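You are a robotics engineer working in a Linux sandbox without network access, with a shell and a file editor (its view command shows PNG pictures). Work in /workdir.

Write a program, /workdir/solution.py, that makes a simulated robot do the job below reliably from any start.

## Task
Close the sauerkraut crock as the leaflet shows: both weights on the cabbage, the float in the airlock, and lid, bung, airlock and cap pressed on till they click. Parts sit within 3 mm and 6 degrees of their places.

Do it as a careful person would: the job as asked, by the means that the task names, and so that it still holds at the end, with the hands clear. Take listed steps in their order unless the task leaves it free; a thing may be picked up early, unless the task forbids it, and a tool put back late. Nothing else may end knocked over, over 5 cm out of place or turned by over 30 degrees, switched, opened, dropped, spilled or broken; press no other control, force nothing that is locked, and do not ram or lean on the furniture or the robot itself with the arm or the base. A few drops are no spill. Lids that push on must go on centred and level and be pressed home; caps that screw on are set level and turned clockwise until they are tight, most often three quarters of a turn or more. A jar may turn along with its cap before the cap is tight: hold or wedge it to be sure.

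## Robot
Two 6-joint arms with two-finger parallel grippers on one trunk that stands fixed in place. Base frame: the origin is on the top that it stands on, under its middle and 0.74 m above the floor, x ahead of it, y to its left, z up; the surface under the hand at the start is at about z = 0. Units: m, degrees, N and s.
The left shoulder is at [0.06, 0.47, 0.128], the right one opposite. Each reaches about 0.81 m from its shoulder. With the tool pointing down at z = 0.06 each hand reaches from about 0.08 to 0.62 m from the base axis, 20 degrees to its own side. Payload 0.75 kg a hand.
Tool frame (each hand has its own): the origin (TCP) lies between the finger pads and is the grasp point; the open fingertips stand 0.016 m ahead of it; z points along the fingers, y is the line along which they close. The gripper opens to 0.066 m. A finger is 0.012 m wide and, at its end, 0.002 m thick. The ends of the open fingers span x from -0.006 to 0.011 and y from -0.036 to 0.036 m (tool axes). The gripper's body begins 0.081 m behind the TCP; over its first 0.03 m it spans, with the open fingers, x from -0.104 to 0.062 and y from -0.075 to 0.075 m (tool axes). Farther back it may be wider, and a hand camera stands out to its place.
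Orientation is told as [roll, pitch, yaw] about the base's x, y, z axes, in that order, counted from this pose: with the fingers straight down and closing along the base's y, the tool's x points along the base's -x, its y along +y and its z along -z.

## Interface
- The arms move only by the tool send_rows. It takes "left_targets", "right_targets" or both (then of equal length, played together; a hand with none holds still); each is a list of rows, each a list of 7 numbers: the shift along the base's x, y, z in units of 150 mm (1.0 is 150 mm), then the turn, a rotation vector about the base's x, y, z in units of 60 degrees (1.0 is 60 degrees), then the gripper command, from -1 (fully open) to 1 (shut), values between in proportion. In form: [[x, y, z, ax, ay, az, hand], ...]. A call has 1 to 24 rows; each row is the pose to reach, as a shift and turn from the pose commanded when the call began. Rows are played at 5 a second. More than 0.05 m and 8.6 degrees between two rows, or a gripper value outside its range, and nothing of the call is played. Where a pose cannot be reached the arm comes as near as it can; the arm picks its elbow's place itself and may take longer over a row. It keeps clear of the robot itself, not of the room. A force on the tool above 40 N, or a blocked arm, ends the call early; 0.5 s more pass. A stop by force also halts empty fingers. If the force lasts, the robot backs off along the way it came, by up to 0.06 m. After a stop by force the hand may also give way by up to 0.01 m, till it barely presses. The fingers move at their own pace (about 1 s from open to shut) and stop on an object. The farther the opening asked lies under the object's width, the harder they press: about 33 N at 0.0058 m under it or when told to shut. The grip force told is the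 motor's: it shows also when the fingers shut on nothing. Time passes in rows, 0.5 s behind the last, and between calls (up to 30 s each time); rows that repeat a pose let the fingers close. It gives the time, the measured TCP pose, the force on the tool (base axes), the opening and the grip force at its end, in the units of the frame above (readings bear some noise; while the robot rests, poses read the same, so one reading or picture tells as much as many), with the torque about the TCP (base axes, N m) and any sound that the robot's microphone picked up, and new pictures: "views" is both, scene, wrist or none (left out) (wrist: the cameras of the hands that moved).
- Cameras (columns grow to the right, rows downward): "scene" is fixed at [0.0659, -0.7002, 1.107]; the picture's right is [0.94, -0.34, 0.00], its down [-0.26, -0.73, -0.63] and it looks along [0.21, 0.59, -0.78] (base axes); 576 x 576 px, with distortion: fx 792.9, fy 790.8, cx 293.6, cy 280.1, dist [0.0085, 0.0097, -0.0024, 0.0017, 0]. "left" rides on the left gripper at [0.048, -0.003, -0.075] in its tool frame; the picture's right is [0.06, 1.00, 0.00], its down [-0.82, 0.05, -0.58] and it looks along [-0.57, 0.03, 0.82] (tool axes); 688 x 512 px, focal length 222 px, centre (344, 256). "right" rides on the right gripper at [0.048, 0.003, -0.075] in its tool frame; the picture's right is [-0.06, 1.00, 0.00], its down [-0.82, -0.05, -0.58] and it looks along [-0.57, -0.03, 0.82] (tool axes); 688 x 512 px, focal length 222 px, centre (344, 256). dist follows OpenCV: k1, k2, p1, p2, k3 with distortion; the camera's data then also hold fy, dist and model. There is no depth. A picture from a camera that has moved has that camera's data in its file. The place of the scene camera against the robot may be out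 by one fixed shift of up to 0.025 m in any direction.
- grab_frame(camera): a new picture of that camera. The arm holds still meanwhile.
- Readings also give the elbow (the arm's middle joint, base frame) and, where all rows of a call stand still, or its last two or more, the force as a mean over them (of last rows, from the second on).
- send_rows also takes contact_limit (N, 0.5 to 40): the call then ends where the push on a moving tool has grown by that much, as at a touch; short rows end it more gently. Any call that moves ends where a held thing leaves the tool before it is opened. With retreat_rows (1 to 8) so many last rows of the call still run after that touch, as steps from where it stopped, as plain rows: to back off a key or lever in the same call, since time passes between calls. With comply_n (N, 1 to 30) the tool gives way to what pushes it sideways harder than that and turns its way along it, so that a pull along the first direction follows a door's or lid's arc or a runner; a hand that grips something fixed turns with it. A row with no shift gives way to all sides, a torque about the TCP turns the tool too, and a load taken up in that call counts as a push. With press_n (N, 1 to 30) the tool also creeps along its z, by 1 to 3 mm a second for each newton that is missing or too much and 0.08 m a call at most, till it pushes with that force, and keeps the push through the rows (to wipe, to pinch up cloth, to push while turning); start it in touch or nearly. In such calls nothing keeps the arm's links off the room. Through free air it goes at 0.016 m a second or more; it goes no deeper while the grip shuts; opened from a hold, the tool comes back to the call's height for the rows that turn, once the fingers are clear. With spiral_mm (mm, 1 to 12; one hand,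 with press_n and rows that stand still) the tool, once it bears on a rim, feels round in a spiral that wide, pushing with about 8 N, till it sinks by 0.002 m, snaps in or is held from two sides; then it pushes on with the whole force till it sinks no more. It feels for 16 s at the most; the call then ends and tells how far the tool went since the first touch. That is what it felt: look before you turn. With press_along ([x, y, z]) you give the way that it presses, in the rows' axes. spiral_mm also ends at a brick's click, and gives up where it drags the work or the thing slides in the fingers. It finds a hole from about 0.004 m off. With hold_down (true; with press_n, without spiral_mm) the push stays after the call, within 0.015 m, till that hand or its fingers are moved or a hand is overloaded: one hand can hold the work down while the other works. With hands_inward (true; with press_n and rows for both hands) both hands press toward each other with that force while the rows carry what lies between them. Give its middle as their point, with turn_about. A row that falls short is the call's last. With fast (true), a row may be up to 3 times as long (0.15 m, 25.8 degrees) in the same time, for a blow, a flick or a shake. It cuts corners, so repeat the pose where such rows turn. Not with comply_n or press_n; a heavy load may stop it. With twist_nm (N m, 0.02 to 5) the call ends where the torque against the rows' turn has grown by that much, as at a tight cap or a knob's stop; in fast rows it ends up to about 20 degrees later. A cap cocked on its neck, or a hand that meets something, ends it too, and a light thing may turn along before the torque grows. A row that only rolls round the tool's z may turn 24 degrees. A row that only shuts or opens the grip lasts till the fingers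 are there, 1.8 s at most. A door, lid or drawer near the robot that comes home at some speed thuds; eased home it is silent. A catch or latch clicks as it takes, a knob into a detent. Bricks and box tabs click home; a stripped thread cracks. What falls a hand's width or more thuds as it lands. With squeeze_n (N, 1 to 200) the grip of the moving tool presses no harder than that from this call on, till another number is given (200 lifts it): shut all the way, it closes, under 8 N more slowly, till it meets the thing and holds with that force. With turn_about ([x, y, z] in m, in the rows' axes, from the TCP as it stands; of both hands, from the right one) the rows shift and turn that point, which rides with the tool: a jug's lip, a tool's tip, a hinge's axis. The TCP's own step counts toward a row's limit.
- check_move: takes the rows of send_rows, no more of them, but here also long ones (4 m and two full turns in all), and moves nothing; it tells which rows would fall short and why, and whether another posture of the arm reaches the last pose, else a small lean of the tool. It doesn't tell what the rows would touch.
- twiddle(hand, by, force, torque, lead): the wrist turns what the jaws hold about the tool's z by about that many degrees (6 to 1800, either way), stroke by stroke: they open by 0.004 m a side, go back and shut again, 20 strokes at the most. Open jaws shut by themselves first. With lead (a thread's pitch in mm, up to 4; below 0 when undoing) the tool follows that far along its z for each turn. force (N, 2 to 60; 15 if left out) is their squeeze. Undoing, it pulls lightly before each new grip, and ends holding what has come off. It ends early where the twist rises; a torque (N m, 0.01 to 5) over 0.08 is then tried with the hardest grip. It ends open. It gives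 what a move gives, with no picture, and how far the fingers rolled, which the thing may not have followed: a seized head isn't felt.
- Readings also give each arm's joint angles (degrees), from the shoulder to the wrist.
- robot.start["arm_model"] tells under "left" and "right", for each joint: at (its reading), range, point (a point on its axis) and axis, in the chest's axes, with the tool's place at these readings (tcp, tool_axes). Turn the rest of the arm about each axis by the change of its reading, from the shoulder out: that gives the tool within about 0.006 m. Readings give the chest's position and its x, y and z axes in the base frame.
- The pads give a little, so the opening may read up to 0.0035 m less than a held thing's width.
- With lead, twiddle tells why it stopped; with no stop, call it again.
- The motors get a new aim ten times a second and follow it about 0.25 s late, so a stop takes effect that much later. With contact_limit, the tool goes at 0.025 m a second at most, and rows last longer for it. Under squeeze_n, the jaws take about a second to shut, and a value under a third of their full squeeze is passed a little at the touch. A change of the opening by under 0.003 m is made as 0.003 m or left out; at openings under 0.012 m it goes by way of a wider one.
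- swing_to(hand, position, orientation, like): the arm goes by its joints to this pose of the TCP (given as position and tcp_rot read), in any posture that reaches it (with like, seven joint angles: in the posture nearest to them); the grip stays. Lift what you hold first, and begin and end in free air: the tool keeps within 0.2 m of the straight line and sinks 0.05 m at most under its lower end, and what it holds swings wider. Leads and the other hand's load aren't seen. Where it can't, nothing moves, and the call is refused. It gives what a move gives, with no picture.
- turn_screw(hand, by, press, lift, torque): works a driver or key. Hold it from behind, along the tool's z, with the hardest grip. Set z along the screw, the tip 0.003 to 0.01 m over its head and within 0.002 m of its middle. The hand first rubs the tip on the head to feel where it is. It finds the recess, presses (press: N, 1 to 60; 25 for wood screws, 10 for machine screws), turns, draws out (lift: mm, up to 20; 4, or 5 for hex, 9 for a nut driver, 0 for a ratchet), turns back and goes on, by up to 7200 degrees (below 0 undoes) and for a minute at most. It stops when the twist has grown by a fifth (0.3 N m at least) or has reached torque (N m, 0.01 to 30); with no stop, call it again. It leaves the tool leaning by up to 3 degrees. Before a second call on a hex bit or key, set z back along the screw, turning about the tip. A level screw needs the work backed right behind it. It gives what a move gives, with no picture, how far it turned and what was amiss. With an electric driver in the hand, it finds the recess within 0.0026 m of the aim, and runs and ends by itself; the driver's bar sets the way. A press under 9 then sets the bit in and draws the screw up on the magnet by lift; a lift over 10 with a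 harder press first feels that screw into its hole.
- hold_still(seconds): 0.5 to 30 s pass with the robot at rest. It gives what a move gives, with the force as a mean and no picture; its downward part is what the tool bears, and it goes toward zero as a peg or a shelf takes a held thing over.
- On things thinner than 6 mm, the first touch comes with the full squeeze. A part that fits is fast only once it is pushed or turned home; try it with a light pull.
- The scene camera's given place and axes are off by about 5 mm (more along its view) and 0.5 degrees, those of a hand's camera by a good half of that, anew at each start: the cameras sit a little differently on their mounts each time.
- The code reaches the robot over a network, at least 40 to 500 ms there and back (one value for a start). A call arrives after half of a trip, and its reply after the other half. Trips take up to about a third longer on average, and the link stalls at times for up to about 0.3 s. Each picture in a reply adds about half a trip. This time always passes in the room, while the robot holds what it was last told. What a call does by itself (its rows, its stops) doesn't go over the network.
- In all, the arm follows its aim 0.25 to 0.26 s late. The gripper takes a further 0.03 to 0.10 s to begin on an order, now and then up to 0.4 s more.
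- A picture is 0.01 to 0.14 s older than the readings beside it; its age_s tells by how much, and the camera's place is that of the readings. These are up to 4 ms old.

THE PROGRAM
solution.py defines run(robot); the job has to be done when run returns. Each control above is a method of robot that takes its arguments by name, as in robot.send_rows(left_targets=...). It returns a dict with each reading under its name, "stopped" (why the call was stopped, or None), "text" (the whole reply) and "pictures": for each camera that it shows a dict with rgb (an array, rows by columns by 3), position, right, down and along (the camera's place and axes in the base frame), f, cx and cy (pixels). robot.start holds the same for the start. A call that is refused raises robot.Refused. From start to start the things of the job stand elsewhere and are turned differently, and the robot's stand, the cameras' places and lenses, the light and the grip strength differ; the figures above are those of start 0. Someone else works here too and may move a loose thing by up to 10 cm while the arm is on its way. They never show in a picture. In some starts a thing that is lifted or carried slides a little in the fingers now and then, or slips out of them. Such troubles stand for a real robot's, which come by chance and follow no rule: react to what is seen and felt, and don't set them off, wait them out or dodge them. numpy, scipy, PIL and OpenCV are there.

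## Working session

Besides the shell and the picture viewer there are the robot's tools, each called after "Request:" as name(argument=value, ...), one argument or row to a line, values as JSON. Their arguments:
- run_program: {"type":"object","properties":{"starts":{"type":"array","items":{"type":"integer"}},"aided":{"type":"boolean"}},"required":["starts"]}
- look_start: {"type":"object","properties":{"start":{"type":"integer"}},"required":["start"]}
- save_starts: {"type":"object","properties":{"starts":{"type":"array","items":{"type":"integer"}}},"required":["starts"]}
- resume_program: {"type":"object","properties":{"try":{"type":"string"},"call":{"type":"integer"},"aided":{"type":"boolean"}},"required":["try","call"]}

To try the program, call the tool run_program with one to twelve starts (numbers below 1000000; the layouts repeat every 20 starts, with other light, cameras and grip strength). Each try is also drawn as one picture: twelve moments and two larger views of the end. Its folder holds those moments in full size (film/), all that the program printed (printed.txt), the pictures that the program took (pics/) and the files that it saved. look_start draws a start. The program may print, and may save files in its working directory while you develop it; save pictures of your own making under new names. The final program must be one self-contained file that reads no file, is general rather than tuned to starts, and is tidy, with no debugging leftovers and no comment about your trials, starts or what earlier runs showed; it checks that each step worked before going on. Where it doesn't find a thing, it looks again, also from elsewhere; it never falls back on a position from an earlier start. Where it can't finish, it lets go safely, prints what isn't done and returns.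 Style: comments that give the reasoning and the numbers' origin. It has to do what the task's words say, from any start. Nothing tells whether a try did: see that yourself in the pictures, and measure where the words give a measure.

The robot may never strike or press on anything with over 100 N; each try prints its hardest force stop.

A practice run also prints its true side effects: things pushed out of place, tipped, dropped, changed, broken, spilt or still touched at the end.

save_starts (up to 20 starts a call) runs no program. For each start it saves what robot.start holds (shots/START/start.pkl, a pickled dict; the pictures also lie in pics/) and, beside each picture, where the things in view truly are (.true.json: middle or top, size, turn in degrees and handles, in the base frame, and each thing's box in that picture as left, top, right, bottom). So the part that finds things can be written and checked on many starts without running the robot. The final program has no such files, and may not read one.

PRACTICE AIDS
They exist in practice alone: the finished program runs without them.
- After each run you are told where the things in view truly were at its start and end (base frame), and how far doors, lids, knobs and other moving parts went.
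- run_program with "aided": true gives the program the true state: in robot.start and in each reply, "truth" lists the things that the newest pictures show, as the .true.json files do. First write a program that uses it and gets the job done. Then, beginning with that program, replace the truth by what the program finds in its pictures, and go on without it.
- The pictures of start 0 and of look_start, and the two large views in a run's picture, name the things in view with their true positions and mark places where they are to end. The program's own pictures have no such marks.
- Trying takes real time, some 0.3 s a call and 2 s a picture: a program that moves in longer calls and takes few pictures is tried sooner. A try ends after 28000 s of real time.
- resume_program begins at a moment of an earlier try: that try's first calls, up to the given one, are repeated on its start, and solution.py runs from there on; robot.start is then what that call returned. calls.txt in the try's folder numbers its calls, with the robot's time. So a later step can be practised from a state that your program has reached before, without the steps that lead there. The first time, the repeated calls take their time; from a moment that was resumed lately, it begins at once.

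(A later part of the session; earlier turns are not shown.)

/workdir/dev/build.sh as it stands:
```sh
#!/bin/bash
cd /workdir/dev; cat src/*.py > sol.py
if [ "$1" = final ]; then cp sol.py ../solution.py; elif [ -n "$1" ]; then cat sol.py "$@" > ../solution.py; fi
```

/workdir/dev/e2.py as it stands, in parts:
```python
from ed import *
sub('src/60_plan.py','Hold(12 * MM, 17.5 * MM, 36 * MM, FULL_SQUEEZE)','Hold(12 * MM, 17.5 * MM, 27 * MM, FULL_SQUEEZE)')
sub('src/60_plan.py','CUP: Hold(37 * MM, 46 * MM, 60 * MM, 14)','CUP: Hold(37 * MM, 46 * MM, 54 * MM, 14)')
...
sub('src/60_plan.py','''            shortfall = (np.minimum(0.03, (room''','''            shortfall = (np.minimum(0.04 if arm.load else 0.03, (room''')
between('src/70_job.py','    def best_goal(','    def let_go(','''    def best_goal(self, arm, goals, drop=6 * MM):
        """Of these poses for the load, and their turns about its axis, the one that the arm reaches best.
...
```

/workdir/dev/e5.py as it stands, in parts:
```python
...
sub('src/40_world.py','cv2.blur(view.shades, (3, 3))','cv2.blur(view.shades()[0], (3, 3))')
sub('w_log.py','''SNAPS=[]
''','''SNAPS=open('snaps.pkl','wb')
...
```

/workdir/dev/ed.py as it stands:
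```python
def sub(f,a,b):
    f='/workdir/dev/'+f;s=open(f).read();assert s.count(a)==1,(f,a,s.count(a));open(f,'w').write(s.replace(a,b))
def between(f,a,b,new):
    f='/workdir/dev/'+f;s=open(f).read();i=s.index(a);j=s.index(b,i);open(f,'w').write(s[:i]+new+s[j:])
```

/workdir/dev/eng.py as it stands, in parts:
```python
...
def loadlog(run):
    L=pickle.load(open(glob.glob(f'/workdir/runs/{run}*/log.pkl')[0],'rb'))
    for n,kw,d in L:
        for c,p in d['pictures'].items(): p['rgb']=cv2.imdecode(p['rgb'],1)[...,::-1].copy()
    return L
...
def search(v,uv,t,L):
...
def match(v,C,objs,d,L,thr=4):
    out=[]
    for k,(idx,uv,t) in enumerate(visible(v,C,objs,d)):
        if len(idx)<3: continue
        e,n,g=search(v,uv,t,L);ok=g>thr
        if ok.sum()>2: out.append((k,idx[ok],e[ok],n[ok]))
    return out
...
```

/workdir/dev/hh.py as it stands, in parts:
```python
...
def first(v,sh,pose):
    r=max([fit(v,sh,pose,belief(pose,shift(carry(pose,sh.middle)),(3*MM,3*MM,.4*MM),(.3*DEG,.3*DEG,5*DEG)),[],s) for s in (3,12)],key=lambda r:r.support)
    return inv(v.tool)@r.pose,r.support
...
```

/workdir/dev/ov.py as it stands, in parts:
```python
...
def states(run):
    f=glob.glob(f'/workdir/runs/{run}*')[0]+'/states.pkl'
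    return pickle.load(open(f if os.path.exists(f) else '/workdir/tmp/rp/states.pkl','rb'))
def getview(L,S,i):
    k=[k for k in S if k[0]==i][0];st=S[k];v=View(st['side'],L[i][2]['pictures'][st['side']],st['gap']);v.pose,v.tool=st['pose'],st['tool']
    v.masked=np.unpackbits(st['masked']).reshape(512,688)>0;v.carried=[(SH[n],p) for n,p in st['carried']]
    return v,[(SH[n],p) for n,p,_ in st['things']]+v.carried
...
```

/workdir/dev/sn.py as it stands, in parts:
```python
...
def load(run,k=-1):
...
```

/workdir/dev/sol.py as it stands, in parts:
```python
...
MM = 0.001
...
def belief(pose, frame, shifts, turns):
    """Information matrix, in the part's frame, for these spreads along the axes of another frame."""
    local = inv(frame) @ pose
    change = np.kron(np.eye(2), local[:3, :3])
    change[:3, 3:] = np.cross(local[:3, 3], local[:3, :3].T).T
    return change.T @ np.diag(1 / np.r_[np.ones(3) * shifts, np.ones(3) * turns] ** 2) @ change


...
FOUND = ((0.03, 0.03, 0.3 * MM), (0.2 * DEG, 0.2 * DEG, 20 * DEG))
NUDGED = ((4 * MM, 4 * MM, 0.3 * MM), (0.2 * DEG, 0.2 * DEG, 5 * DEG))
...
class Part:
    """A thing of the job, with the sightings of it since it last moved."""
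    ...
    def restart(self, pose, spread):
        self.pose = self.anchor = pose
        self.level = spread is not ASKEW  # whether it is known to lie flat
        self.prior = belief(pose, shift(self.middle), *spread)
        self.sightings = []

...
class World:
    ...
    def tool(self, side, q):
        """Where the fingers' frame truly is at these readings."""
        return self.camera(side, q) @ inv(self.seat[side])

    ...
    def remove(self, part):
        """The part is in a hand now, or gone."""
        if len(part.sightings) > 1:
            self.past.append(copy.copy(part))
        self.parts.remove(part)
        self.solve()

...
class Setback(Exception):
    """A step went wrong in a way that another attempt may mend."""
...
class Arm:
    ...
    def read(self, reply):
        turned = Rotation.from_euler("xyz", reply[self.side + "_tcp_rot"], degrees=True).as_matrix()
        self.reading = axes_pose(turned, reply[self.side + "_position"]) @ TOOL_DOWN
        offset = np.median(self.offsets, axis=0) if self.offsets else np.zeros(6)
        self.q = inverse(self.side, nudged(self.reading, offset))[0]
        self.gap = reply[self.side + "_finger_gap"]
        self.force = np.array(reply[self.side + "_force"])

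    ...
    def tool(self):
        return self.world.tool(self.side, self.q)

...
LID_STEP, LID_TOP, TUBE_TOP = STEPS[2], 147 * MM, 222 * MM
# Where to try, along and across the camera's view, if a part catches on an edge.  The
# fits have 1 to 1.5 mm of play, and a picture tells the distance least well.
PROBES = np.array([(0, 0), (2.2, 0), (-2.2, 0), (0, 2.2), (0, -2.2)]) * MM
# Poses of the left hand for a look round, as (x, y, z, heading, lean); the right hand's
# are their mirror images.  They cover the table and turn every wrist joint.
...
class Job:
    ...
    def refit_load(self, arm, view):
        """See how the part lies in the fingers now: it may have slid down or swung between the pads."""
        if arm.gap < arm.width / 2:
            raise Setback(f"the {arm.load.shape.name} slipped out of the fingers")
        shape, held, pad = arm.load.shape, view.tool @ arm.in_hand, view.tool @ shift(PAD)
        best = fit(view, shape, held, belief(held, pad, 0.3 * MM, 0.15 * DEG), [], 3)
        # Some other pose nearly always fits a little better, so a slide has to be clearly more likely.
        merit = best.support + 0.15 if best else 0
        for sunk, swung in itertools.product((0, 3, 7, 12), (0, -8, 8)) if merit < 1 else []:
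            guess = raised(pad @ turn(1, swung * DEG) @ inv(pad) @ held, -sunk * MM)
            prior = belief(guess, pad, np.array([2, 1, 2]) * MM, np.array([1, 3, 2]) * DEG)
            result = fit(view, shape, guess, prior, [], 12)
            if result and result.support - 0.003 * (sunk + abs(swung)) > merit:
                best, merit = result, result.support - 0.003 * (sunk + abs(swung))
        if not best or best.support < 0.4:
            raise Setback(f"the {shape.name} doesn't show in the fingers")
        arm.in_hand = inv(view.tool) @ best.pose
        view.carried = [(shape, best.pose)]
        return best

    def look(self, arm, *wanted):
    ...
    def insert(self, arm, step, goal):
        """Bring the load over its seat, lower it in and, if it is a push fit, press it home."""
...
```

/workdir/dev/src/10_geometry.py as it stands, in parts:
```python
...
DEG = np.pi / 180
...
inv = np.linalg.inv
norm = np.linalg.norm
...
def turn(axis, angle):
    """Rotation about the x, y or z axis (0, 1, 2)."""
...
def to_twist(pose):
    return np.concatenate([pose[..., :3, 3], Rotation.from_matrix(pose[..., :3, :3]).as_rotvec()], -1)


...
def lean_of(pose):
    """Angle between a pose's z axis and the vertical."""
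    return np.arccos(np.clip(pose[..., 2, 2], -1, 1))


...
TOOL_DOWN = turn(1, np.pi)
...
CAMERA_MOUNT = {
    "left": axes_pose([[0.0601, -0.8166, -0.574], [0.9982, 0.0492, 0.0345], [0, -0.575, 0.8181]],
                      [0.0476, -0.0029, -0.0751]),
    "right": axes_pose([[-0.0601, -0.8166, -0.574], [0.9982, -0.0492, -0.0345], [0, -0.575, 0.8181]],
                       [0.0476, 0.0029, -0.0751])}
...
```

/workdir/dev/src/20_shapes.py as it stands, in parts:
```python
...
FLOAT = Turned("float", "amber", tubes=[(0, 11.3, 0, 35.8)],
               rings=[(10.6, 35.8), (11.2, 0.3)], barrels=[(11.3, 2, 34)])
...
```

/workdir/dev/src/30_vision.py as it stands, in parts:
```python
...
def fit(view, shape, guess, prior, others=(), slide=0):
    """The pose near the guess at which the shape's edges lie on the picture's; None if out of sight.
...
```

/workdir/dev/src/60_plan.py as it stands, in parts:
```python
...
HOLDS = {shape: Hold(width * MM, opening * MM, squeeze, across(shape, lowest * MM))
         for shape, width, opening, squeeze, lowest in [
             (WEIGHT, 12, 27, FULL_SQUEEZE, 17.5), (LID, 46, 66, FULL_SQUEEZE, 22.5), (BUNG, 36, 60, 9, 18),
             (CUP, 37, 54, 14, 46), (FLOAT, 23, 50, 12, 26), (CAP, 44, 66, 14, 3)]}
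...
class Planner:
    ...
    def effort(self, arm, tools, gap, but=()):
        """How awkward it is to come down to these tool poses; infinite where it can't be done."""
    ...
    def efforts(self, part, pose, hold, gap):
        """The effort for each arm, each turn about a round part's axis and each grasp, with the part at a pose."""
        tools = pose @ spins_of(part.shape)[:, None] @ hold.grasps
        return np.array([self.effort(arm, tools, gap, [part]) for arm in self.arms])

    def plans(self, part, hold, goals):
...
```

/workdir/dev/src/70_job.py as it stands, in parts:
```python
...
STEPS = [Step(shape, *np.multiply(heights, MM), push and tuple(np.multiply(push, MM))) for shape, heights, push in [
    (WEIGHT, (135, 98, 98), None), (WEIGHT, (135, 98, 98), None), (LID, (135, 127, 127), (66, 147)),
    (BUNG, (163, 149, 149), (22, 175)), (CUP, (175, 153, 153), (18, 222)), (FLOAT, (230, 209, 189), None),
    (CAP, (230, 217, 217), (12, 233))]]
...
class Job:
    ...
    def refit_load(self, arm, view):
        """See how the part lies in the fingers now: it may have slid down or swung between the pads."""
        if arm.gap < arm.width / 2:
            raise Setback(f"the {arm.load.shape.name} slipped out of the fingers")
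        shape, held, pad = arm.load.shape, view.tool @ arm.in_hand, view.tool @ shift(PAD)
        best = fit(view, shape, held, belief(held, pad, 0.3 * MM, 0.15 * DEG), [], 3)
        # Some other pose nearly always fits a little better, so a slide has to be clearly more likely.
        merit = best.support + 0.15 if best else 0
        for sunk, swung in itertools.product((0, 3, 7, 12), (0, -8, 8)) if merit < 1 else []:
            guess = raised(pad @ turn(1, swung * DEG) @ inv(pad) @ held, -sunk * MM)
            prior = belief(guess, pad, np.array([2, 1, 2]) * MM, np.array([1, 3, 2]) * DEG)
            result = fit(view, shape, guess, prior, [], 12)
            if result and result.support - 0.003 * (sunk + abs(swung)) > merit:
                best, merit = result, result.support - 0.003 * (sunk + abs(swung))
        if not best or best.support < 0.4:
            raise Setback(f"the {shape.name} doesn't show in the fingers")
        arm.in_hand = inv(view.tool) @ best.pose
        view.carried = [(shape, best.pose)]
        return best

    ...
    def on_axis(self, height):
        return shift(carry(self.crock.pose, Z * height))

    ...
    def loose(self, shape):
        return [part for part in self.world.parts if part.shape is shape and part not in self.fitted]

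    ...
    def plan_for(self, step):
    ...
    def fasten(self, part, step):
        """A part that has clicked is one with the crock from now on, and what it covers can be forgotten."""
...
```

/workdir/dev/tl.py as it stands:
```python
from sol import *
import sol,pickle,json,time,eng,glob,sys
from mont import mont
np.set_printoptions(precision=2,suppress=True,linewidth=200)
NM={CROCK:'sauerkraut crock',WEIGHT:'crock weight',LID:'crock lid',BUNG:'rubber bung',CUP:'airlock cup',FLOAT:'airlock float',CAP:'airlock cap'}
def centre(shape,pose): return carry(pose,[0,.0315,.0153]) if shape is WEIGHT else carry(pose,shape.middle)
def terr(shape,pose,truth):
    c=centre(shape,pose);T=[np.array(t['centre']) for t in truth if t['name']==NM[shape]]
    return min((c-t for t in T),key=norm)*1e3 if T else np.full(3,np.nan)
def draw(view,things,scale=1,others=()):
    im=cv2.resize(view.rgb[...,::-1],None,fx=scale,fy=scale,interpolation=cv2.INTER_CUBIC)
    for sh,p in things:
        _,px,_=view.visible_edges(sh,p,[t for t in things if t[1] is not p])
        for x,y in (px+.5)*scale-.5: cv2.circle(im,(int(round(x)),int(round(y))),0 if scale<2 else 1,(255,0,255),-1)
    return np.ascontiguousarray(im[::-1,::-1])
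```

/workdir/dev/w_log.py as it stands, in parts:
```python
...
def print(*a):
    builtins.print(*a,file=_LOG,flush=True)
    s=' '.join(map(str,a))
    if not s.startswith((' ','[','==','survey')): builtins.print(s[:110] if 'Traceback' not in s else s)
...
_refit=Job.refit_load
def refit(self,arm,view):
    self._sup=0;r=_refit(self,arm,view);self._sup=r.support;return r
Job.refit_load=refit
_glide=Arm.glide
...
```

View /workdir/tmp/m.png

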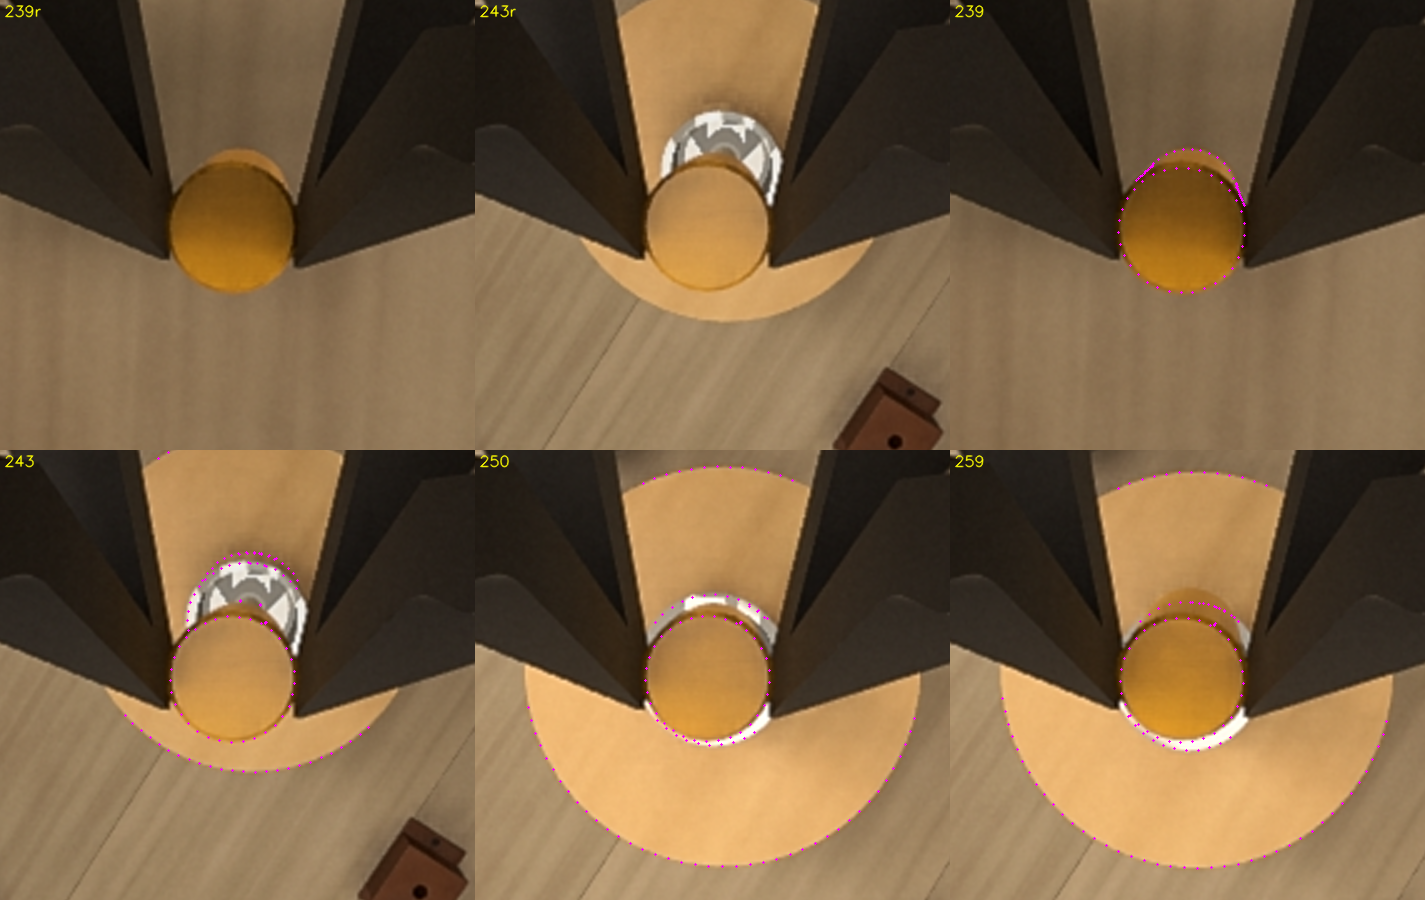

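```bash
cd /workdir/dev; cat > w7.py <<'EOF'
import glob,re,numpy as np
for r in sorted(glob.glob('/workdir/runs/02[4-9]*')+glob.glob('/workdir/runs/03*')):
    try: t=open(r+'/detail.txt').read().split('\n')
    except OSError: continue
    for l in t:
        m=re.search(r'^\[(\d+)\].*held (\w+) err\[(.*?)\] tilt (\S+)/(\S+) sup (\S+) slid \[(.*?)\]mm \[(.*?)\]deg',l)
        if not m: continue
        s=np.array(m.group(7).split(),float);a=np.array(m.group(8).split(),float);dt=abs(float(m.group(4))-float(m.group(5)))
        if np.linalg.norm(s)>1.5 or np.linalg.norm(a)>1.5 or 3.5<dt<170: print(r[-12:],m.group(1),m.group(2),'tilt',m.group(4),'true',m.group(5),'sup',m.group(6),s,a)
EOF
python w7.py
```

```text
024_start209 284 float tilt 11.2 true 2 sup 1.00 [ 5.6 -2.4 -4.7] [-4.3 -7.7  0.1]
024_start210 178 bung tilt 0.4 true 1 sup 0.60 [ 1.9 -1.  -0.1] [-0.1 -0.1  0. ]
024_start214 166 bung tilt 0.4 true 0 sup 0.83 [-0.3 -1.1  1. ] [-0.  0. -0.]
024_start237 50 weight tilt 14.1 true 15 sup 0.89 [4.1 0.3 0.4] [  0.4 -10.3  -2.4]
024_start248 48 weight tilt 2.4 true 2 sup 0.89 [ 0.   0.2 -2.3] [ 0.  -0.1  0.3]
024_start248 90 weight tilt 0.9 true 1 sup 0.96 [ 0.3 -0.5 -5.5] [-0.7 -0.2  0.5]
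024_start248 169 lid tilt 47.6 true 47 sup 0.91 [ 0.9 -2.3 -0.2] [-1.8 -0.6  0. ]
024_start259 178 bung tilt 0.4 true 1 sup 0.79 [1.2 1.5 0.8] [ 0. -0.  0.]
024_start278 66 weight tilt 0.5 true 0 sup 0.95 [ 0.5  0.  -7. ] [-0.3 -0.7 -0.2]
024_start278 340 cap tilt 1.6 true 3 sup 0.75 [-0.3  1.  -4.8] [ 0.7  0.5 -0.2]
025_start300 60 weight tilt 0.5 true 1 sup 0.93 [ 0.2  0.1 -2.2] [-0.   0.1 -0.2]
025_start300 327 cap tilt 0.8 true 1 sup 0.86 [ 0.4  0.1 -4.9] [ 0.5 -0.3 -0.3]
025_start301 86 weight tilt 0.2 true 1 sup 0.93 [ 0.1 -0.1 -1.6] [-0.   0.1 -0.2]
025_start303 182 bung tilt 0.5 true 1 sup 0.76 [-0.8  0.9  1.1] [ 0.   0.1 -0. ]
025_start305 47 weight tilt 1.1 true 0 sup 0.98 [  0.2  -0.3 -11.2] [-0.8 -0.6 -0. ]
025_start305 82 weight tilt 0.9 true 0 sup 0.98 [ 0.9 -0.1 -6.7] [-0.7  0.8 -0.1]
025_start306 176 bung tilt 0.6 true 1 sup 0.80 [-1.1  0.9  0.9] [-0.   0.1  0. ]
025_start311 82 weight tilt 0.1 true 1 sup 0.70 [-0.4  0.3 -2.2] [ 0.   0.2 -0.3]
025_start317 49 weight tilt 0.2 true 1 sup 0.81 [-0.8  0.8 -1.4] [0.1 0.3 0.7]
025_start317 70 weight tilt 1.8 true 0 sup 0.96 [ 0.5 -0.7 -6. ] [ 0.1  1.  -0.6]
025_start317 106 weight tilt 1.0 true 1 sup 1.00 [-0.1 -0.1 -2. ] [0.  0.1 0.1]
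025_start317 152 lid tilt 8.8 true 9 sup 0.98 [-2.5 -3.  -6.9] [-3.1  2.5 -0. ]
025_start317 158 lid tilt 1.6 true 1 sup 1.00 [-4.7 -4.7 -1.4] [-0.9  1.6  0.5]
026_start331 70 weight tilt 1.8 true 1 sup 0.93 [-0.   0.1 -4.8] [ 1.3 -0.9  0.3]
026_start331 348 cap tilt 5.2 true 6 sup 0.89 [-0.5 -0.7 -0.9] [-3.7  3.8  0.3]
026_start334 58 weight tilt 0.9 true 0 sup 0.98 [ 0.2 -0.1 -8.9] [-0.3 -0.6  0.2]
026_start334 181 bung tilt 0.2 true 0 sup 0.74 [-0.6 -1.2  0.7] [ 0.1 -0.  -0. ]
026_start336 161 lid tilt 1.1 true 1 sup 0.95 [ 0.4 -0.2 -6.2] [-0.3 -0.9  0. ]
026_start338 462 cap tilt 3.1 true 1 sup 0.80 [ 0.1 -0.4  0.2] [ 3.   0.7 -0.2]
026_start339 179 bung tilt 0.7 true 1 sup 0.77 [1.  1.3 0.8] [ 0.2 -0.1  0. ]
026_start348 345 cap tilt 0.8 true 1 sup 0.88 [ 0.7  0.3 -5.8] [-0.2 -0.8  0.3]
026_start351 49 weight tilt 0.9 true 1 sup 0.93 [-0.2  0.1 -5.7] [-0.1 -0.8  0.3]
026_start351 131 lid tilt 1.3 true 1 sup 0.97 [ 0.1 -0.  -1.6] [ 0.7 -0.8 -0. ]
027_start300 104 weight tilt 0.4 true 1 sup 0.98 [-0.1  0.2 -3.7] [-0.1  0.3  0.1]
027_start305 68 weight tilt 1.4 true 0 sup 0.98 [ 0.5 -0.1 -6.7] [-0.9 -1.   0.2]
027_start305 70 weight tilt 0.2 true 1 sup 0.88 [ 0.2  0.1 -1.9] [-0.  -0.1  0.2]
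027_start305 109 weight tilt 0.3 true 1 sup 1.00 [-0.2  0.  -2. ] [ 0.  -0.1  0.2]
027_start305 314 bung tilt 7.2 true 7 sup 0.74 [ 1.9 -1.7 -0.1] [-4.5 -5.4  0. ]
027_start305 537 float tilt 13.4 true 168 sup 0.88 [ 0.1 -0.1  0.1] [0. 0. 0.]
027_start305 555 float tilt 179.0 true 178 sup 0.96 [ 0.1  0.2 -1.1] [-1.3  1.8  0.1]
027_start305 558 float tilt 179.5 true 179 sup 0.97 [0.3 0.1 2.1] [ 0.1 -0.2  0. ]
027_start305 583 float tilt 89.6 true 90 sup 0.97 [ 0.  -0.1  1.9] [-0.1  0.   0. ]
027_start305 606 float tilt 90.3 true 86 sup 0.84 [0.9 0.  0.3] [ 0.  -0.2  0. ]
027_start305 609 float tilt 4.3 true 5 sup 0.96 [ 1.7  0.2 -0.3] [ 0.1 -3.7 -0.1]
027_start333 305 float tilt 2.4 true 1 sup 0.99 [ 0.2 -1.2 -5.7] [-2.4  0.1 -0.1]
027_start334 74 weight tilt 0.2 true 0 sup 0.98 [-0.  -0.1 -4.6] [-0.1 -0.3  0. ]
027_start336 57 weight tilt 1.4 true 1 sup 0.90 [ 0.3 -0.1 -4.8] [0.5 0.3 0.2]
027_start336 272 airlock tilt 86.4 true 86 sup 0.87 [ 3.4  0.3 -0. ] [ 0.2 -3.5  0.1]
027_start336 325 airlock tilt 2.6 true 3 sup 0.93 [ 3.3  0.1 -2.3] [ 0.1 -2.6 -0. ]
027_start336 368 float tilt 0.9 true 2 sup 0.88 [ 0.1 -0.1 -2.7] [ 0.3 -0.2 -0. ]
028_start369 85 weight tilt 0.3 true 1 sup 0.98 [ 0.2 -0.1 -5.1] [-0.1 -0.4  0. ]
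028_start372 48 weight tilt 0.9 true 1 sup 0.98 [-0.1  0.  -5.3] [-0.   0.6 -0.1]
028_start372 82 weight tilt 0.6 true 0 sup 0.98 [-0.  0. -2.] [-0.   0.2 -0.1]
028_start373 250 float tilt 2.8 true 0 sup 0.96 [ 0.  -2.4  4.1] [-2.7 -0.1  0. ]
028_start373 253 float tilt 1.4 true 6 sup 1.00 [ 0.3  0.4 -7.4] [-1.3 -0.2  0.2]
028_start373 258 float tilt 0.9 true 7 sup 0.95 [0. 0. 0.] [ 0.  0. -0.]
028_start373 268 float tilt 0.6 true 8 sup 1.00 [ 0.  -0.   0.1] [ 0.  0. -0.]
028_start375 120 lid tilt 0.3 true 1 sup 0.90 [ 0.1 -0.4 -6.2] [-0.3 -0.3  0.3]
028_start376 325 cap tilt 2.3 true 2 sup 0.96 [ 0.7  0.3 -4.9] [ 1.3 -2.6  0.1]
028_start377 50 weight tilt 0.6 true 1 sup 0.83 [-0.5  1.  -1.7] [0.1 0.1 0.5]
028_start377 91 weight tilt 0.4 true 1 sup 1.00 [ 0.  -0.2 -3.1] [-0.2  0.2 -0.1]
028_start377 133 lid tilt 0.4 true 0 sup 0.97 [ 0.  0. -5.] [ 0.  -0.1 -0. ]
028_start379 87 weight tilt 3.7 true 2 sup 0.80 [ 2.1 -0.1 -5. ] [ 0.6 -3.   0.3]
028_start379 178 bung tilt 0.3 true 0 sup 0.88 [1.2 1.6 0.9] [ 0.1 -0.1  0. ]
029_start360 49 weight tilt 0.2 true 0 sup 0.96 [-0.2  0.1 -2.2] [ 0.  -0.1  0.2]
029_start360 248 float tilt 2.2 true 1 sup 0.97 [-0.1  0.2 -1.7] [-0.2  1.9 -0.3]
029_start361 87 weight tilt 2.5 true 0 sup 0.94 [-0.7  0.5 -4.5] [-1.3 -1.7  0.4]
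029_start363 48 weight tilt 0.9 true 1 sup 1.00 [-0.2  0.1 -3.8] [-0.1  0.2 -0.4]
029_start363 82 weight tilt 0.7 true 1 sup 0.91 [ 0.3 -0.5 -5.8] [-0.5 -0.5  1.4]
029_start365 244 airlock tilt 87.3 true 87 sup 0.97 [ 3.5 -0.2  0.1] [-0.3 -3.  -0.1]
029_start365 349 cap tilt 0.2 true 1 sup 0.98 [-0.1 -0.  -2. ] [-0.1  0.1 -0. ]
029_start366 61 weight tilt 1.2 true 0 sup 0.92 [ 0.3 -0.  -6.4] [ 0.3  0.4 -0. ]
029_start366 186 bung tilt 0.8 true 1 sup 0.79 [-1.1  0.9  0.8] [-0. -0. -0.]
029_start367 85 weight tilt 0.4 true 0 sup 0.94 [-0.1  0.  -1.7] [-0.   0.  -0.2]
029_start367 122 lid tilt 1.1 true 2 sup 0.87 [ 0.   0.8 -3.5] [ 1.6 -0.1 -0. ]
029_start367 165 bung tilt 0.3 true 0 sup 0.57 [-0.7  1.  -3.4] [0. 0. 0.]
029_start392 49 weight tilt 0.9 true 1 sup 1.00 [ -0.2  -0.1 -10.3] [-0.4  0.7 -0.3]
029_start393 115 weight tilt 1.1 true 0 sup 0.91 [-0.4  0.2 -3.3] [ 1.3 -0.3 -1.2]
030_start380 260 float tilt 2.4 true 1 sup 0.94 [-0.4  0.4 -1.8] [-0.   2.3 -0. ]
030_start381 87 weight tilt 1.1 true 1 sup 0.94 [-0.5  0.2 -7.4] [0.6 0.9 0.1]
030_start386 209 airlock tilt 3.5 true 3 sup 0.98 [ 2.9  0.1 -4.2] [ 0.1 -3.5 -0. ]
030_start386 286 cap tilt 0.6 true 1 sup 1.00 [-0.1 -0.1 -2.6] [-0.2  0.3 -0. ]
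030_start388 121 lid tilt 22.6 true 23 sup 0.93 [ 0.2 -2.  -1.4] [-2.1 -0.1 -0. ]
030_start388 310 cap tilt 0.3 true 1 sup 0.85 [-0.   0.1 -3.5] [-0.1  0.1 -0. ]
030_start389 340 cap tilt 1.7 true 1 sup 0.89 [-0.3  0.1 -3.7] [ 0.6  1.3 -0.2]
030_start396 67 weight tilt 2.1 true 0 sup 0.88 [ 0.4  0.1 -5.9] [ 1.1  0.5 -0.2]
030_start399 191 bung tilt 0.9 true 1 sup 0.84 [1.  1.3 0.7] [ 0.1 -0.   0. ]
031_start394 82 weight tilt 1.1 true 0 sup 0.85 [ 0.1 -0.1 -6.4] [ 0.5  0.7 -0. ]
031_start394 158 bung tilt 0.1 true 0 sup 0.48 [ 0.4  2.  -0.1] [-0.1  0.   0. ]
031_start394 243 float tilt 8.0 true 2 sup 1.00 [-0.1  5.1 -0.9] [8.2 0.1 0. ]
031_start394 250 float tilt 0.2 true 6 sup 1.00 [-0.  -0.1 -0.3] [-0.  0.  0.]
031_start394 259 float tilt 0.3 true 13 sup 1.00 [ 0.1  0.3 -0.7] [-0.  0. -0.]
031_start394 268 float tilt 0.5 true 15 sup 0.94 [ 0.   0.2 -0.5] [-0.  0.  0.]
031_start394 276 float tilt 179.2 true 17 sup 1.00 [ 0.4 -0.7  7.8] [-1.4 -0.   0. ]
031_start394 280 float tilt 179.7 true 16 sup 0.94 [-0.1  0.  -0. ] [-0.  0. -0.]
031_start395 46 weight tilt 0.9 true 0 sup 0.98 [-0.1 -0.  -6.9] [ 0.1 -0.5  0.1]
031_start395 87 weight tilt 0.7 true 0 sup 0.91 [-0.2 -0.1 -6. ] [ 0.5  0.  -0.2]
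031_start395 243 airlock tilt 90.2 true 90 sup 0.87 [1.1 1.4 0.1] [ 0.  -0.1  0.1]
031_start400 266 float tilt 2.1 true 1 sup 0.95 [-0.   0.4 -1.9] [0.5 2.  0.1]
031_start401 56 weight tilt 1.0 true 1 sup 0.94 [-0.2  0.2 -7.1] [0.4 0.1 0.4]
031_start402 120 lid tilt 0.8 true 1 sup 0.92 [-0.4 -0.8 -4.9] [ 0.3 -0.8  0.2]
031_start402 124 lid tilt 0.4 true 1 sup 0.77 [-0.3  0.  -4.5] [ 0.5  0.  -0. ]
```

```bash
cd /workdir/dev; cat > /workdir/tmp/e.py <<'EOF'
from ed import *
sub('src/60_plan.py','''        return np.array([self.effort(arm, tools, gap, [part]) for arm in self.arms])
''','''        costs = np.array([self.effort(arm, tools, gap, [part]) for arm in self.arms])
        if part.shape is FLOAT:
            # From near its axis the camera would see only its top, and not how it leans.
            off_axis = norm((hold.grasps @ CAMERA_MOUNT["left"])[:, :2, 3], axis=1)
            costs += 2 * np.exp(-(off_axis / 0.03) ** 4)
        return costs
''')
sub('src/70_job.py','''            result = fit(view, shape, guess, prior, [], 12)
            if result and result.support - 0.003 * (sunk + abs(swung)) > merit:
                best, merit = result, result.support - 0.003 * (sunk + abs(swung))
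''','''            result, rarity = fit(view, shape, guess, prior, [], 12), 0.003 * sunk + 0.01 * abs(swung)
            if result and result.support - rarity > merit:
                best, merit = result, result.support - rarity
''')
EOF
PYTHONPATH=. python /workdir/tmp/e.py; ./build.sh; cat > w8.py <<'EOF'
from sn import *
import ov,os
class A: pass
for run,i0,i in [('031_start394',239,243),('028_start373',None,250),('028_start373',250,253),('024_start209',None,284),('024_start237',None,50),('027_start305',None,314),('026_start331',None,348)]:
    try: L=eng.loadlog(run)
    except Exception as e: print(run,'no log');continue
    S=ov.states(run);ks=[k[0] for k in S if k[0]<i and S[k]['carried']]
    if not ks or i-max(ks)>12: print(run,'no earlier');continue
    v0,_=ov.getview(L,S,max(ks));v,_=ov.getview(L,S,i);sh,p=v0.carried[0]
    arm=A();arm.gap=v.gap;arm.width=HOLDS[sh].width;arm.load=Part(sh,p,FOUND);arm.in_hand=h0=inv(v0.tool)@p
    r=Job.refit_load(None,arm,v);T=[t for t in L[i][2]['truth'] if t['name']==NM[sh]]
    print(run,i,sh.name,'off axis',round(norm((inv(r.pose)@v.pose)[:2,3])*1e3),'sup',round(r.support,2),'tilt',round(lean_of(r.pose)/DEG,1),[t['tilt'] for t in T],to_twist(inv(h0)@arm.in_hand)*np.repeat([1e3,1/DEG],3))
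EOF
python w8.py; cat > w9.py <<'EOF'
from sn import *
W=pickle.load(open('/workdir/tmp/walls.pkl','rb'))
for k in range(20):
    job=load(f'S{k:02d}');w=job.world;w.walls=W[k];w.solve=lambda:None
    for step in STEPS:
        part=job.loose(step.shape)[0]
        if step.shape is FLOAT:
            pl=job.plan_for(step);print(k,round(pl.cost,1),'off axis',round(norm((pl.grasp@CAMERA_MOUNT['left'])[:2,3])*1e3),'lean',round(lean_of(pl.grasp@TOOL_DOWN)/DEG));break
        if step.push: job.fasten(part,step);w.parts.remove(part)
        else: part.restart(job.on_axis(step.seat)@turn(2,np.pi*len(job.fitted)),NUDGED);job.fitted.append(part)
EOF
python w9.py; ls /workdir/runs/S00
```

```text
031_start394 243 float off axis 18 sup 0.94 tilt 1.7 [2] [ 0.12  1.1  -0.33  1.96 -0.31  0.23]
028_start373 no earlier
028_start373 253 float off axis 13 sup 1.0 tilt 1.4 [6] [ 0.27  0.36 -7.35 -1.31 -0.22  0.17]
024_start209 284 float off axis 9 sup 0.87 tilt 2.5 [2] [ 0.79 -0.18  0.09 -0.    0.02  0.  ]
024_start237 50 weight off axis 97 sup 0.89 tilt 14.1 [15, 0] [  4.11   0.32   0.37   0.38 -10.37  -2.33]
027_start305 no log
026_start331 348 cap off axis 77 sup 0.91 tilt 5.2 [6] [-1.31 -1.18  0.57 -3.71  3.8   0.27]
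0 2.0 off axis 65 lean 15
1 2.1 off axis 82 lean 30
2 1.7 off axis 65 lean 15
3 1.5 off axis 65 lean 15
4 1.9 off axis 74 lean 23
5 2.2 off axis 74 lean 23
6 3.7 off axis 88 lean 38
7 2.3 off axis 74 lean 23
8 1.4 off axis 55 lean 8
9 2.1 off axis 74 lean 23
10 2.0 off axis 65 lean 15
11 2.6 off axis 82 lean 30
12 2.3 off axis 82 lean 30
13 2.9 off axis 82 lean 30
14 2.9 off axis 88 lean 38
15 1.9 off axis 74 lean 23
16 2.6 off axis 82 lean 30
17 4.8 off axis 93 lean 45
18 2.0 off axis 74 lean 23
19 6.2 off axis 93 lean 45
snaps.pkl
```

```bash
cd /workdir/dev; cat > w10.py <<'EOF'
import glob,re,sys,numpy as np
for r in sorted(sum([glob.glob(f'/workdir/runs/{a}*') for a in sys.argv[1:]],[])):
    try: t=open(r+'/detail.txt').read().split('\n')
    except OSError: continue
    out=[];cur='';nl=0;Fm=0;sits=[]
    for l in t:
        if l.startswith('=='): cur=' '.join(l.split()[1:3]);nl=0
        m=re.match(r'\s+lower (\S+) from',l)
        if m:
            nl+=1
            if float(m.group(1))>2.5 and not (cur.split()[1] in('lid','bung','airlock','cap') and cur.startswith('insert') and nl==3): out.append(f'{cur}: lower#{nl} {m.group(1)}')
        for s in re.findall(r'(\w+) err\[[^\]]*\] tilt \S+ sup (\S+)',l):
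            if s[1]=='None' or float(s[1])<.64: out.append(f'{l.split()[0]} {s[0]} sup {s[1]}')
        m=re.search(r'F\[(.*?)\]',l)
        if m: Fm=max(Fm,np.linalg.norm(np.array(m.group(1).split(),float)))
        if 'glide miss' in l and np.linalg.norm(np.array(re.search(r'\[(.*?)\]',l).group(1).split(),float))>16: out.append(cur+l[2:40])
        if 'sits' in l and 'False' in l: out.append(l.strip()[:60])
        if 'heard' in l and 'snap' not in l: out.append(l.strip()[-40:])
        if l.startswith('== push'): out.append(l)
    print(r[-12:],'Fmax',round(Fm),'; '.join(out))
EOF
python w10.py 030 031; python wend.py 031_start400 2>&1 | tail -3; cat wend.py; cat u4.py
```

```text
030_start380 Fmax 26 insert lid: lower#1 5.3; [171] bung sup 0.56; [249] float sup 0.62
030_start381 Fmax 26 
030_start382 Fmax 28 [204] airlock sup None; insert cap: lower#2 9.5; insert cap: lower#5 2.6
030_start383 Fmax 22 
030_start384 Fmax 27 [35] weight sup None; [181] bung sup 0.63; [183] bung sup 0.63
030_start385 Fmax 20 [154] lid sup None
030_start386 Fmax 26 
030_start387 Fmax 26 [109] lid sup None
030_start388 Fmax 22 [158] bung sup 0.63; [160] bung sup 0.62
030_start389 Fmax 23 
030_start396 Fmax 15 
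030_start399 Fmax 26 [73] weight sup None
031_start390 Fmax 27 [167] bung sup 0.59; [170] bung sup 0.59
031_start391 Fmax 25 take airlock glide miss [-13.   -7.2  -9.3]mm [-0.
031_start394 Fmax 20 [158] bung sup 0.48; insert float: lower#2 9.0; insert float: lower#4 9.8; insert float: lower#6 8.0; [288] float sup None
031_start395 Fmax 23 [112] lid sup None
031_start396 Fmax 26 
031_start397 Fmax 25 [169] bung sup 0.51; [173] bung sup 0.60; [180] bung sup 0.63
031_start400 Fmax 28 [73] weight sup None; [176] bung sup 0.56; [252] float sup 0.62
031_start401 Fmax 23 [172] bung sup 0.63; [202] airlock sup None
031_start402 Fmax 26 [93] crock sup 0.62
031_start403 Fmax 21 [167] bung sup 0.61; insert cap: lower#2 9.8; insert cap: lower#4 9.4; insert cap: lower#6 10.1
031_start404 Fmax 27 
031_start405 Fmax 30 
from tl import *
import re
for r in sorted(sum([glob.glob(f'/workdir/runs/{a}*') for a in sys.argv[1:]],[])):
    try: L=pickle.load(open(r+'/log.pkl','rb'))
    except Exception: continue
    best=None;fl=None
    for i,(n,kw,d) in enumerate(L):
        T=d.get('truth') or []
        W=[t for t in T if t['name']=='crock weight' and .1<t['centre'][2]<.12];C=[t for t in T if t['name']=='sauerkraut crock']
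        if d['pictures'] and len(W)==2 and C: best=(W,C[0])
    s=r.split('/')[-1]
    if best:
        W,C=best
        for t in W:
            d=(np.array(t['centre'])-C['centre'])[:2];a=t['turn'] if 'turn' in t else t.get('yaw');s+=f" | d {np.round(d*1e3,1)} r {norm(d)*1e3:.1f} turn {a} z {t['centre'][2]}"
    print(s)
    if '-v' in sys.argv: print(W[0])
    print('      ',[re.sub(r'\s+',' ',l.strip()[12:]) for l in open(r+'/detail.txt') if 'sits weight' in l][-2:])
from sn import *
import ov,os,re
A=[]
for r in sorted(glob.glob('/workdir/runs/02[4-7]*')):
    if not os.path.exists(r+'/states.pkl'): continue
    t=open(r+'/detail.txt').read().split('\n');run=r.split('/')[-1]
    calls=[int(re.match(r'\[(\d+)\]',a).group(1)) for a,b in zip(t,t[1:]) if re.search(r'gap 6.* \| float',a) and ('sits float' in b or "float isn't" in b)]
    if not calls: continue
    L=pickle.load(open(r+'/log.pkl','rb'));S=ov.states(run);i=calls[-1]
    prev=max(k for k in S if k[0]<i);st=S[prev];T=lambda j:{t['name']:t for t in L[j][2].get('truth',[])}
    if not st['carried']: continue
    ac=st['tool'][:3,1]*[1,1,0];ac/=norm(ac);al=np.cross(ac,Z);F=np.array([al,ac,Z])
    if al@(st['tool'][:3,3]-st['pose'][:3,3])<0: F[0]*=-1
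    cr=[p for n,p,_ in st['things'] if n.startswith('crock')][0];fl=st['carried'][0][1]
    bel=carry(fl,FLOAT.middle)-carry(cr,Z*.192);a=T(prev[0]);tr=np.subtract(a['airlock float']['centre'],a['airlock cup']['centre'])
    ends=[(np.subtract(T(j)['airlock float']['centre'],T(j)['airlock cup']['centre']),T(j)['airlock float']['tilt']) for j in range(i,len(L)) if L[j][2]['pictures'] and {'airlock float','airlock cup'}<=set(T(j))]
    print(run,prev[1][0],'lean',round(lean_of(st['tool']@TOOL_DOWN)/DEG),'bel-true',F@(bel-tr)*1e3,'after',F@ends[0][0]*1e3,ends[0][1],'last',ends[-1][0]*1e3,ends[-1][1])
    A.append(np.r_[F@(bel-tr),F@ends[0][0]]*1e3)
print(np.mean(A,0),np.std(A,0))
```

```bash
cd /workdir/dev; for r in 031_start403 030_start382; do awk '/== take cap/{f=1} f' ../runs/$r/detail.txt | grep -v '^     press' | cut -c1-250 | head -30; echo; done; python - <<'EOF'
import glob,re,numpy as np
D={}
for r in sorted(glob.glob('/workdir/runs/02[4-9]*')+glob.glob('/workdir/runs/03*')):
    try: t=open(r+'/detail.txt').read()
    except OSError: continue
    for h,n,s in re.findall(r'\| (held )?(\w+) err\[[^\]]*\] tilt \S+ sup (\d\S*)',t): D.setdefault(h+n,[]).append(float(s))
for k,v in sorted(D.items()): print(k,len(v),np.percentile(v,[0,1,5,25,50]).round(2))
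EOF
```

```text
== take cap right  3.7 lean 30 at [ 512. -249.    8.] to [179.  88. 217.]
[298] t594 look r gap 65.9 | cap err[3.7 3.7 0.5] tilt 0.4/0 sup 0.99
[300] t596 look r gap 65.9 | cap err[3.8 3.8 0.5] tilt 0.5/0 sup 0.99
   lower -0.2 from [ 0.8 -1.9 29.7] via [ 0.3 -0.4 20.7] [-0.3 -0.6 12.2] [ 0.2 -0.6  2.3] [ 0.8 -0.7 -0.2] [ 0.   0.8 -0.2] ang [ 0.8  0.9 -0.1] F[-0.8  0.8  2. ]
[309] t611 look r gap 42.7 | held cap err[2.9 3.4 2.3] tilt 1.2/0 sup 0.87 slid [0. 0. 0.]mm [ 0. -0. -0.]deg
== insert cap at 217.2 q [79. 24. 60. -6. 68. 11.] lean 29
[312] t620 look r gap 42.7 | crock err[ 0.6  1.1 -0.4] tilt 0.1/0 sup 0.91 | held cap err[-1.4  1.7 -1.5] tilt 0.4/1 sup 0.94 slid [-0.  0.  0.]mm [0.1 0.  0. ]deg
   lower -0.2 from [ 2.9  0.2 32.6] via [ 0.3 -1.6 25.9] [-0.3 -0.6 18.3] [-1.  -0.3  9.2] [-0.8  0.   2.5] [-1.  -0.1 -0.2] ang [-1.   0.   0.1] F[ 2.8 13.3  4.7]
[318] t628 look r gap 42.7 | crock err[ 0.5  1.1 -0.5] tilt 0.2/0 sup 0.93 | held cap err[-1.2  1.4 -0.9] tilt 1.0/1 sup 0.91 slid [-0.  0. -0.]mm [-0. -0. -0.]deg
   lower 9.8 from [-0.6 -0.2 17.7] via [-0.  -0.9 10.1] [ 0.3 -0.2  9.8] [0.4 0.1 9.8] ang [ 0.6 -0.5 -0.1] F[2.6 7.7 7. ]
   lower -1.2 from [-1.7 -1.9 16.9] via [-0.5 -1.5  8. ] [-0.2  0.7  7.6] [ 0.6  0.7 -1.2] ang [-0.3 -0.7  0.1] F[ 0.8 -0.2  0.9]
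[326] t640 look r gap 42.7 | crock err[ 0.5  1.  -0.6] tilt 0.2/0 sup 0.92 | held cap err[-1.2  1.2 -1.3] tilt 0.7/0 sup 0.93 slid [-0. -0.  0.]mm [-0.  0.  0.]deg
   lower 9.4 from [ 0.9  0.6 16.5] via [-0.5 -1.  16.4] [-0.8  0.1 10.8] [-0.6  0.1  9.7] [-0.5 -0.1  9.4] ang [ 0.9 -0.7 -0. ] F[ 2.8 10.2  7. ]
   lower -0.1 from [ 0.3  3.6 17. ] via [-0.7 -0.3 13.3] [-0.2 -0.2  9.4] [ 0.1 -0.1 -0.1] ang [-0.4 -0.7  0.2] F[2.1 8.8 3.1]
[335] t653 look r gap 42.7 | crock err[ 0.5  1.  -0.7] tilt 0.2/0 sup 0.9 | held cap err[-0.3  1.1 -0.5] tilt 0.9/3 sup 0.96 slid [-0.1 -0.1  0.7]mm [-0.1  0.3 -0. ]deg
   lower 10.1 from [ 0.5 -0.4 18.4] via [ 0.9  0.  13.1] [ 0.6  0.2 11.2] [ 0.4  0.2 10.1] ang [ 0.6 -0.5 -0.2] F[1.3 9.2 8.4]
   lower 0.1 from [ 2.4 -3.4 18.5] via [ 2.5 -1.6 13.8] [-0.7  1.6  2.3] [-0.9  1.2  1.1] [-1.5 -0.8  3.3] [ 0.6 -0.5  3.1] [ 1.  -0.2  2.1] [ 0.  -0.3  0.1] ang [ 0.  -0.6  0. ] F[ 2.9 13.   4.3]
[347] t671 look r gap 41.9 | crock err[ 0.4  1.  -0.8] tilt 0.3/0 sup 0.91 | held cap err[-0.2  1.8 -2.1] tilt 0.7/2 sup 0.91 slid [-0.8 -0.4  0.1]mm [ 0.  -0.1 -0. ]deg
   lower -1.1 from [-0.  -1.4 17.8] via [-1.4 -1.2 14.5] [ 0.   0.7 12.2] [0.3 0.1 2.7] [ 0.8 -0.3 -1.1] ang [-0.  -0.8 -0.1] F[ 3.4 10.7  4.2]
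   lower 1.4 from [ 0.8 -0.3  1.4] via [ 0.8 -0.4  1.5] [ 0.8 -0.3  1.4] ang [ 0.  -0.6 -0.3] F[2.7 7.  4. ]
  [357] send_rows: None ['heard: snap']
[362] t696 look r gap 65.6 | crock err[-0.3  0.7 -0.6] tilt 0.4/0 sup 0.85
The crock is closed.
END MB 198 cpu 59 t 704.3 calls 365

== take cap right  3.7 lean 23 at [ 522. -306.    8.] to [188.  22. 217.]
[297] t538 look r gap 65.7 | cap err[-4.7  2.   0.5] tilt 0.3/0 sup 0.96
[299] t539 look r gap 65.7 | cap err[-4.7  2.2  0.6] tilt 0.3/0 sup 0.96
   lower 0.6 from [-0.1 -2.4 30.3] via [-0.1 -1.  20.6] [ 0.5  0.2 12. ] [0.5 0.1 3.3] [-0.  -0.   1.2] [-0.  -0.1  0.6] ang [0.5 0.4 0.1] F[0.9 0.  2.6]
[308] t551 look r gap 42.2 | held cap err[-5.2  3.   2.6] tilt 0.2/0 sup 0.93 slid [ 0.1  0.  -0. ]mm [-0.  0. -0.]deg
== insert cap at 217.2 q [ 71.  16.  71.  11.  72. -27.] lean 22
[311] t559 look r gap 42.2 | crock err[-5.4  2.  -0.3] tilt 0.3/0 sup 0.86 | held cap err[-7.1  3.6 -0.7] tilt 0.4/1 sup 0.95 slid [-0.1  0.   0.3]mm [ 0.1 -0.1 -0. ]deg
   lower 0.9 from [ 0.2  1.8 33.3] via [-0.6 -0.6 27.3] [-0.   0.  18.1] [ 0.2 -0.4 10.9] [ 0.5 -0.5  3. ] [-0.3  0.1  0.9] ang [-0.4 -0.   0.1] F[3.2 9.8 4.3]
[317] t566 look r gap 42.2 | crock err[-5.4  2.  -0.4] tilt 0.3/0 sup 0.89 | held cap err[-6.   3.1 -0.9] tilt 0.3/0 sup 0.96 slid [ 0. -0.  0.]mm [ 0.1 -0.1  0. ]deg
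   lower 9.5 from [ 0.6  0.2 18.6] via [ 0.5 -0.6 11.6] [ 0.1 -0.7  9.7] [-0.1 -0.2  9.5] ang [ 1.  -0.3 -0. ] F[2.2 3.9 6.9]
   lower -1.2 from [-1.2 -3.1 16.9] via [ 0.5 -1.5 14.5] [0.5 0.3 4.5] [-0.1 -0.1  1.7] [-0.  -0.7 -1.2] ang [-0.1 -0.  -0.1] F[1.1 0.6 1.6]
[326] t577 look r gap 42.2 | crock err[-5.5  2.  -0.5] tilt 0.3/0 sup 0.9 | held cap err[-7.   3.3 -1.3] tilt 0.1/0 sup 0.95 slid [-0.   0.   0.1]mm [ 0.1 -0.1 -0. ]deg
   lower 0.4 from [ 0.2 -0.7 16.3] via [-0.1 -0.9 16.1] [ 0.4 -0.2  9.7] [0.  0.3 8.9] [-1.  -0.7  0.6] [-1.  -0.7  0.5] [-1.  -0.7  0.4] ang [ 0.4 -0.3  0.1] F[0.2 0.9 0.3]
   lower 2.6 from [-1.  -0.7  2.9] via [-0.6 -0.4  2.7] [-0.4 -0.3  2.6] ang [ 0.5 -0.8  0.1] F[1.7 1.5 8.3]
  [340] send_rows: None ['heard: snap']
[345] t602 look r gap 66.0 | crock err[-5.2  1.6 -0.5] tilt 0.6/0 sup 0.89
The crock is closed.
END MB 208 cpu 56 t 608.1 calls 347

airlock 318 [0.69 0.75 0.82 0.9  0.93]
bung 194 [0.73 0.75 0.8  0.88 0.93]
cap 198 [0.84 0.87 0.92 0.96 0.98]
crock 1512 [0.62 0.78 0.84 0.9  0.93]
float 268 [0.62 0.64 0.72 0.83 0.89]
held airlock 344 [0.71 0.72 0.79 0.87 0.91]
held bung 270 [0.48 0.56 0.61 0.69 0.75]
held cap 293 [0.68 0.74 0.79 0.87 0.91]
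held float 273 [0.74 0.79 0.85 0.93 0.96]
held lid 369 [0.77 0.86 0.89 0.93 0.95]
held weight 571 [0.62 0.72 0.79 0.87 0.94]
lid 202 [0.85 0.86 0.89 0.94 0.96]
weight 579 [0.68 0.79 0.84 0.91 0.95]
```

```bash
cd /workdir/dev; cat > /workdir/tmp/e.py <<'EOF'
from ed import *
sub('src/70_job.py','''# Where to try, along and across the camera's view, if a part catches on an edge.  The
# fits have 1 to 1.5 mm of play, and a picture tells the distance least well.
PROBES = np.array([(0, 0), (2.2, 0), (-2.2, 0), (0, 2.2), (0, -2.2)]) * MM
''','''# Where to try, along and across the camera's view, if a part catches on an edge.  The fits have 1 to
# 1.5 mm of play, so this hexagon leaves no gaps.  A picture tells the distance least well, so that comes first.
PROBES = np.array([(0, 0), (2, 0), (-2, 0), (1, 1.7), (-1, -1.7), (-1, 1.7), (1, -1.7)]) * MM
''')
sub('src/70_job.py','''        if not best or best.support < 0.4:
            raise Setback(f"the {shape.name} doesn't show in the fingers")
        arm.in_hand = inv(view.tool) @ best.pose
        view.carried = [(shape, best.pose)]
        return best
''','''        # The black bung may hardly show against the fingers; then it is taken to lie as it did.
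        if best and best.support > 0.4:
            arm.in_hand = inv(view.tool) @ best.pose
            view.carried = [(shape, best.pose)]
''')
sub('w_log.py','''    self._sup=0;r=_refit(self,arm,view);self._sup=r.support;return r
''','''    self._sup=0;_refit(self,arm,view);p=view.tool@arm.in_hand;r=fit(view,arm.load.shape,p,belief(p,p,.1*MM,.1*DEG),[]);self._sup=r.support if r else 0
''')
EOF
PYTHONPATH=. python /workdir/tmp/e.py; ./build.sh w_log.py; cd /workdir/tmp; python -c "import sys; sys.path.insert(0,'/workdir'); import solution"; awk 'length>120' /workdir/dev/sol.py
```

```text
(no output)
```

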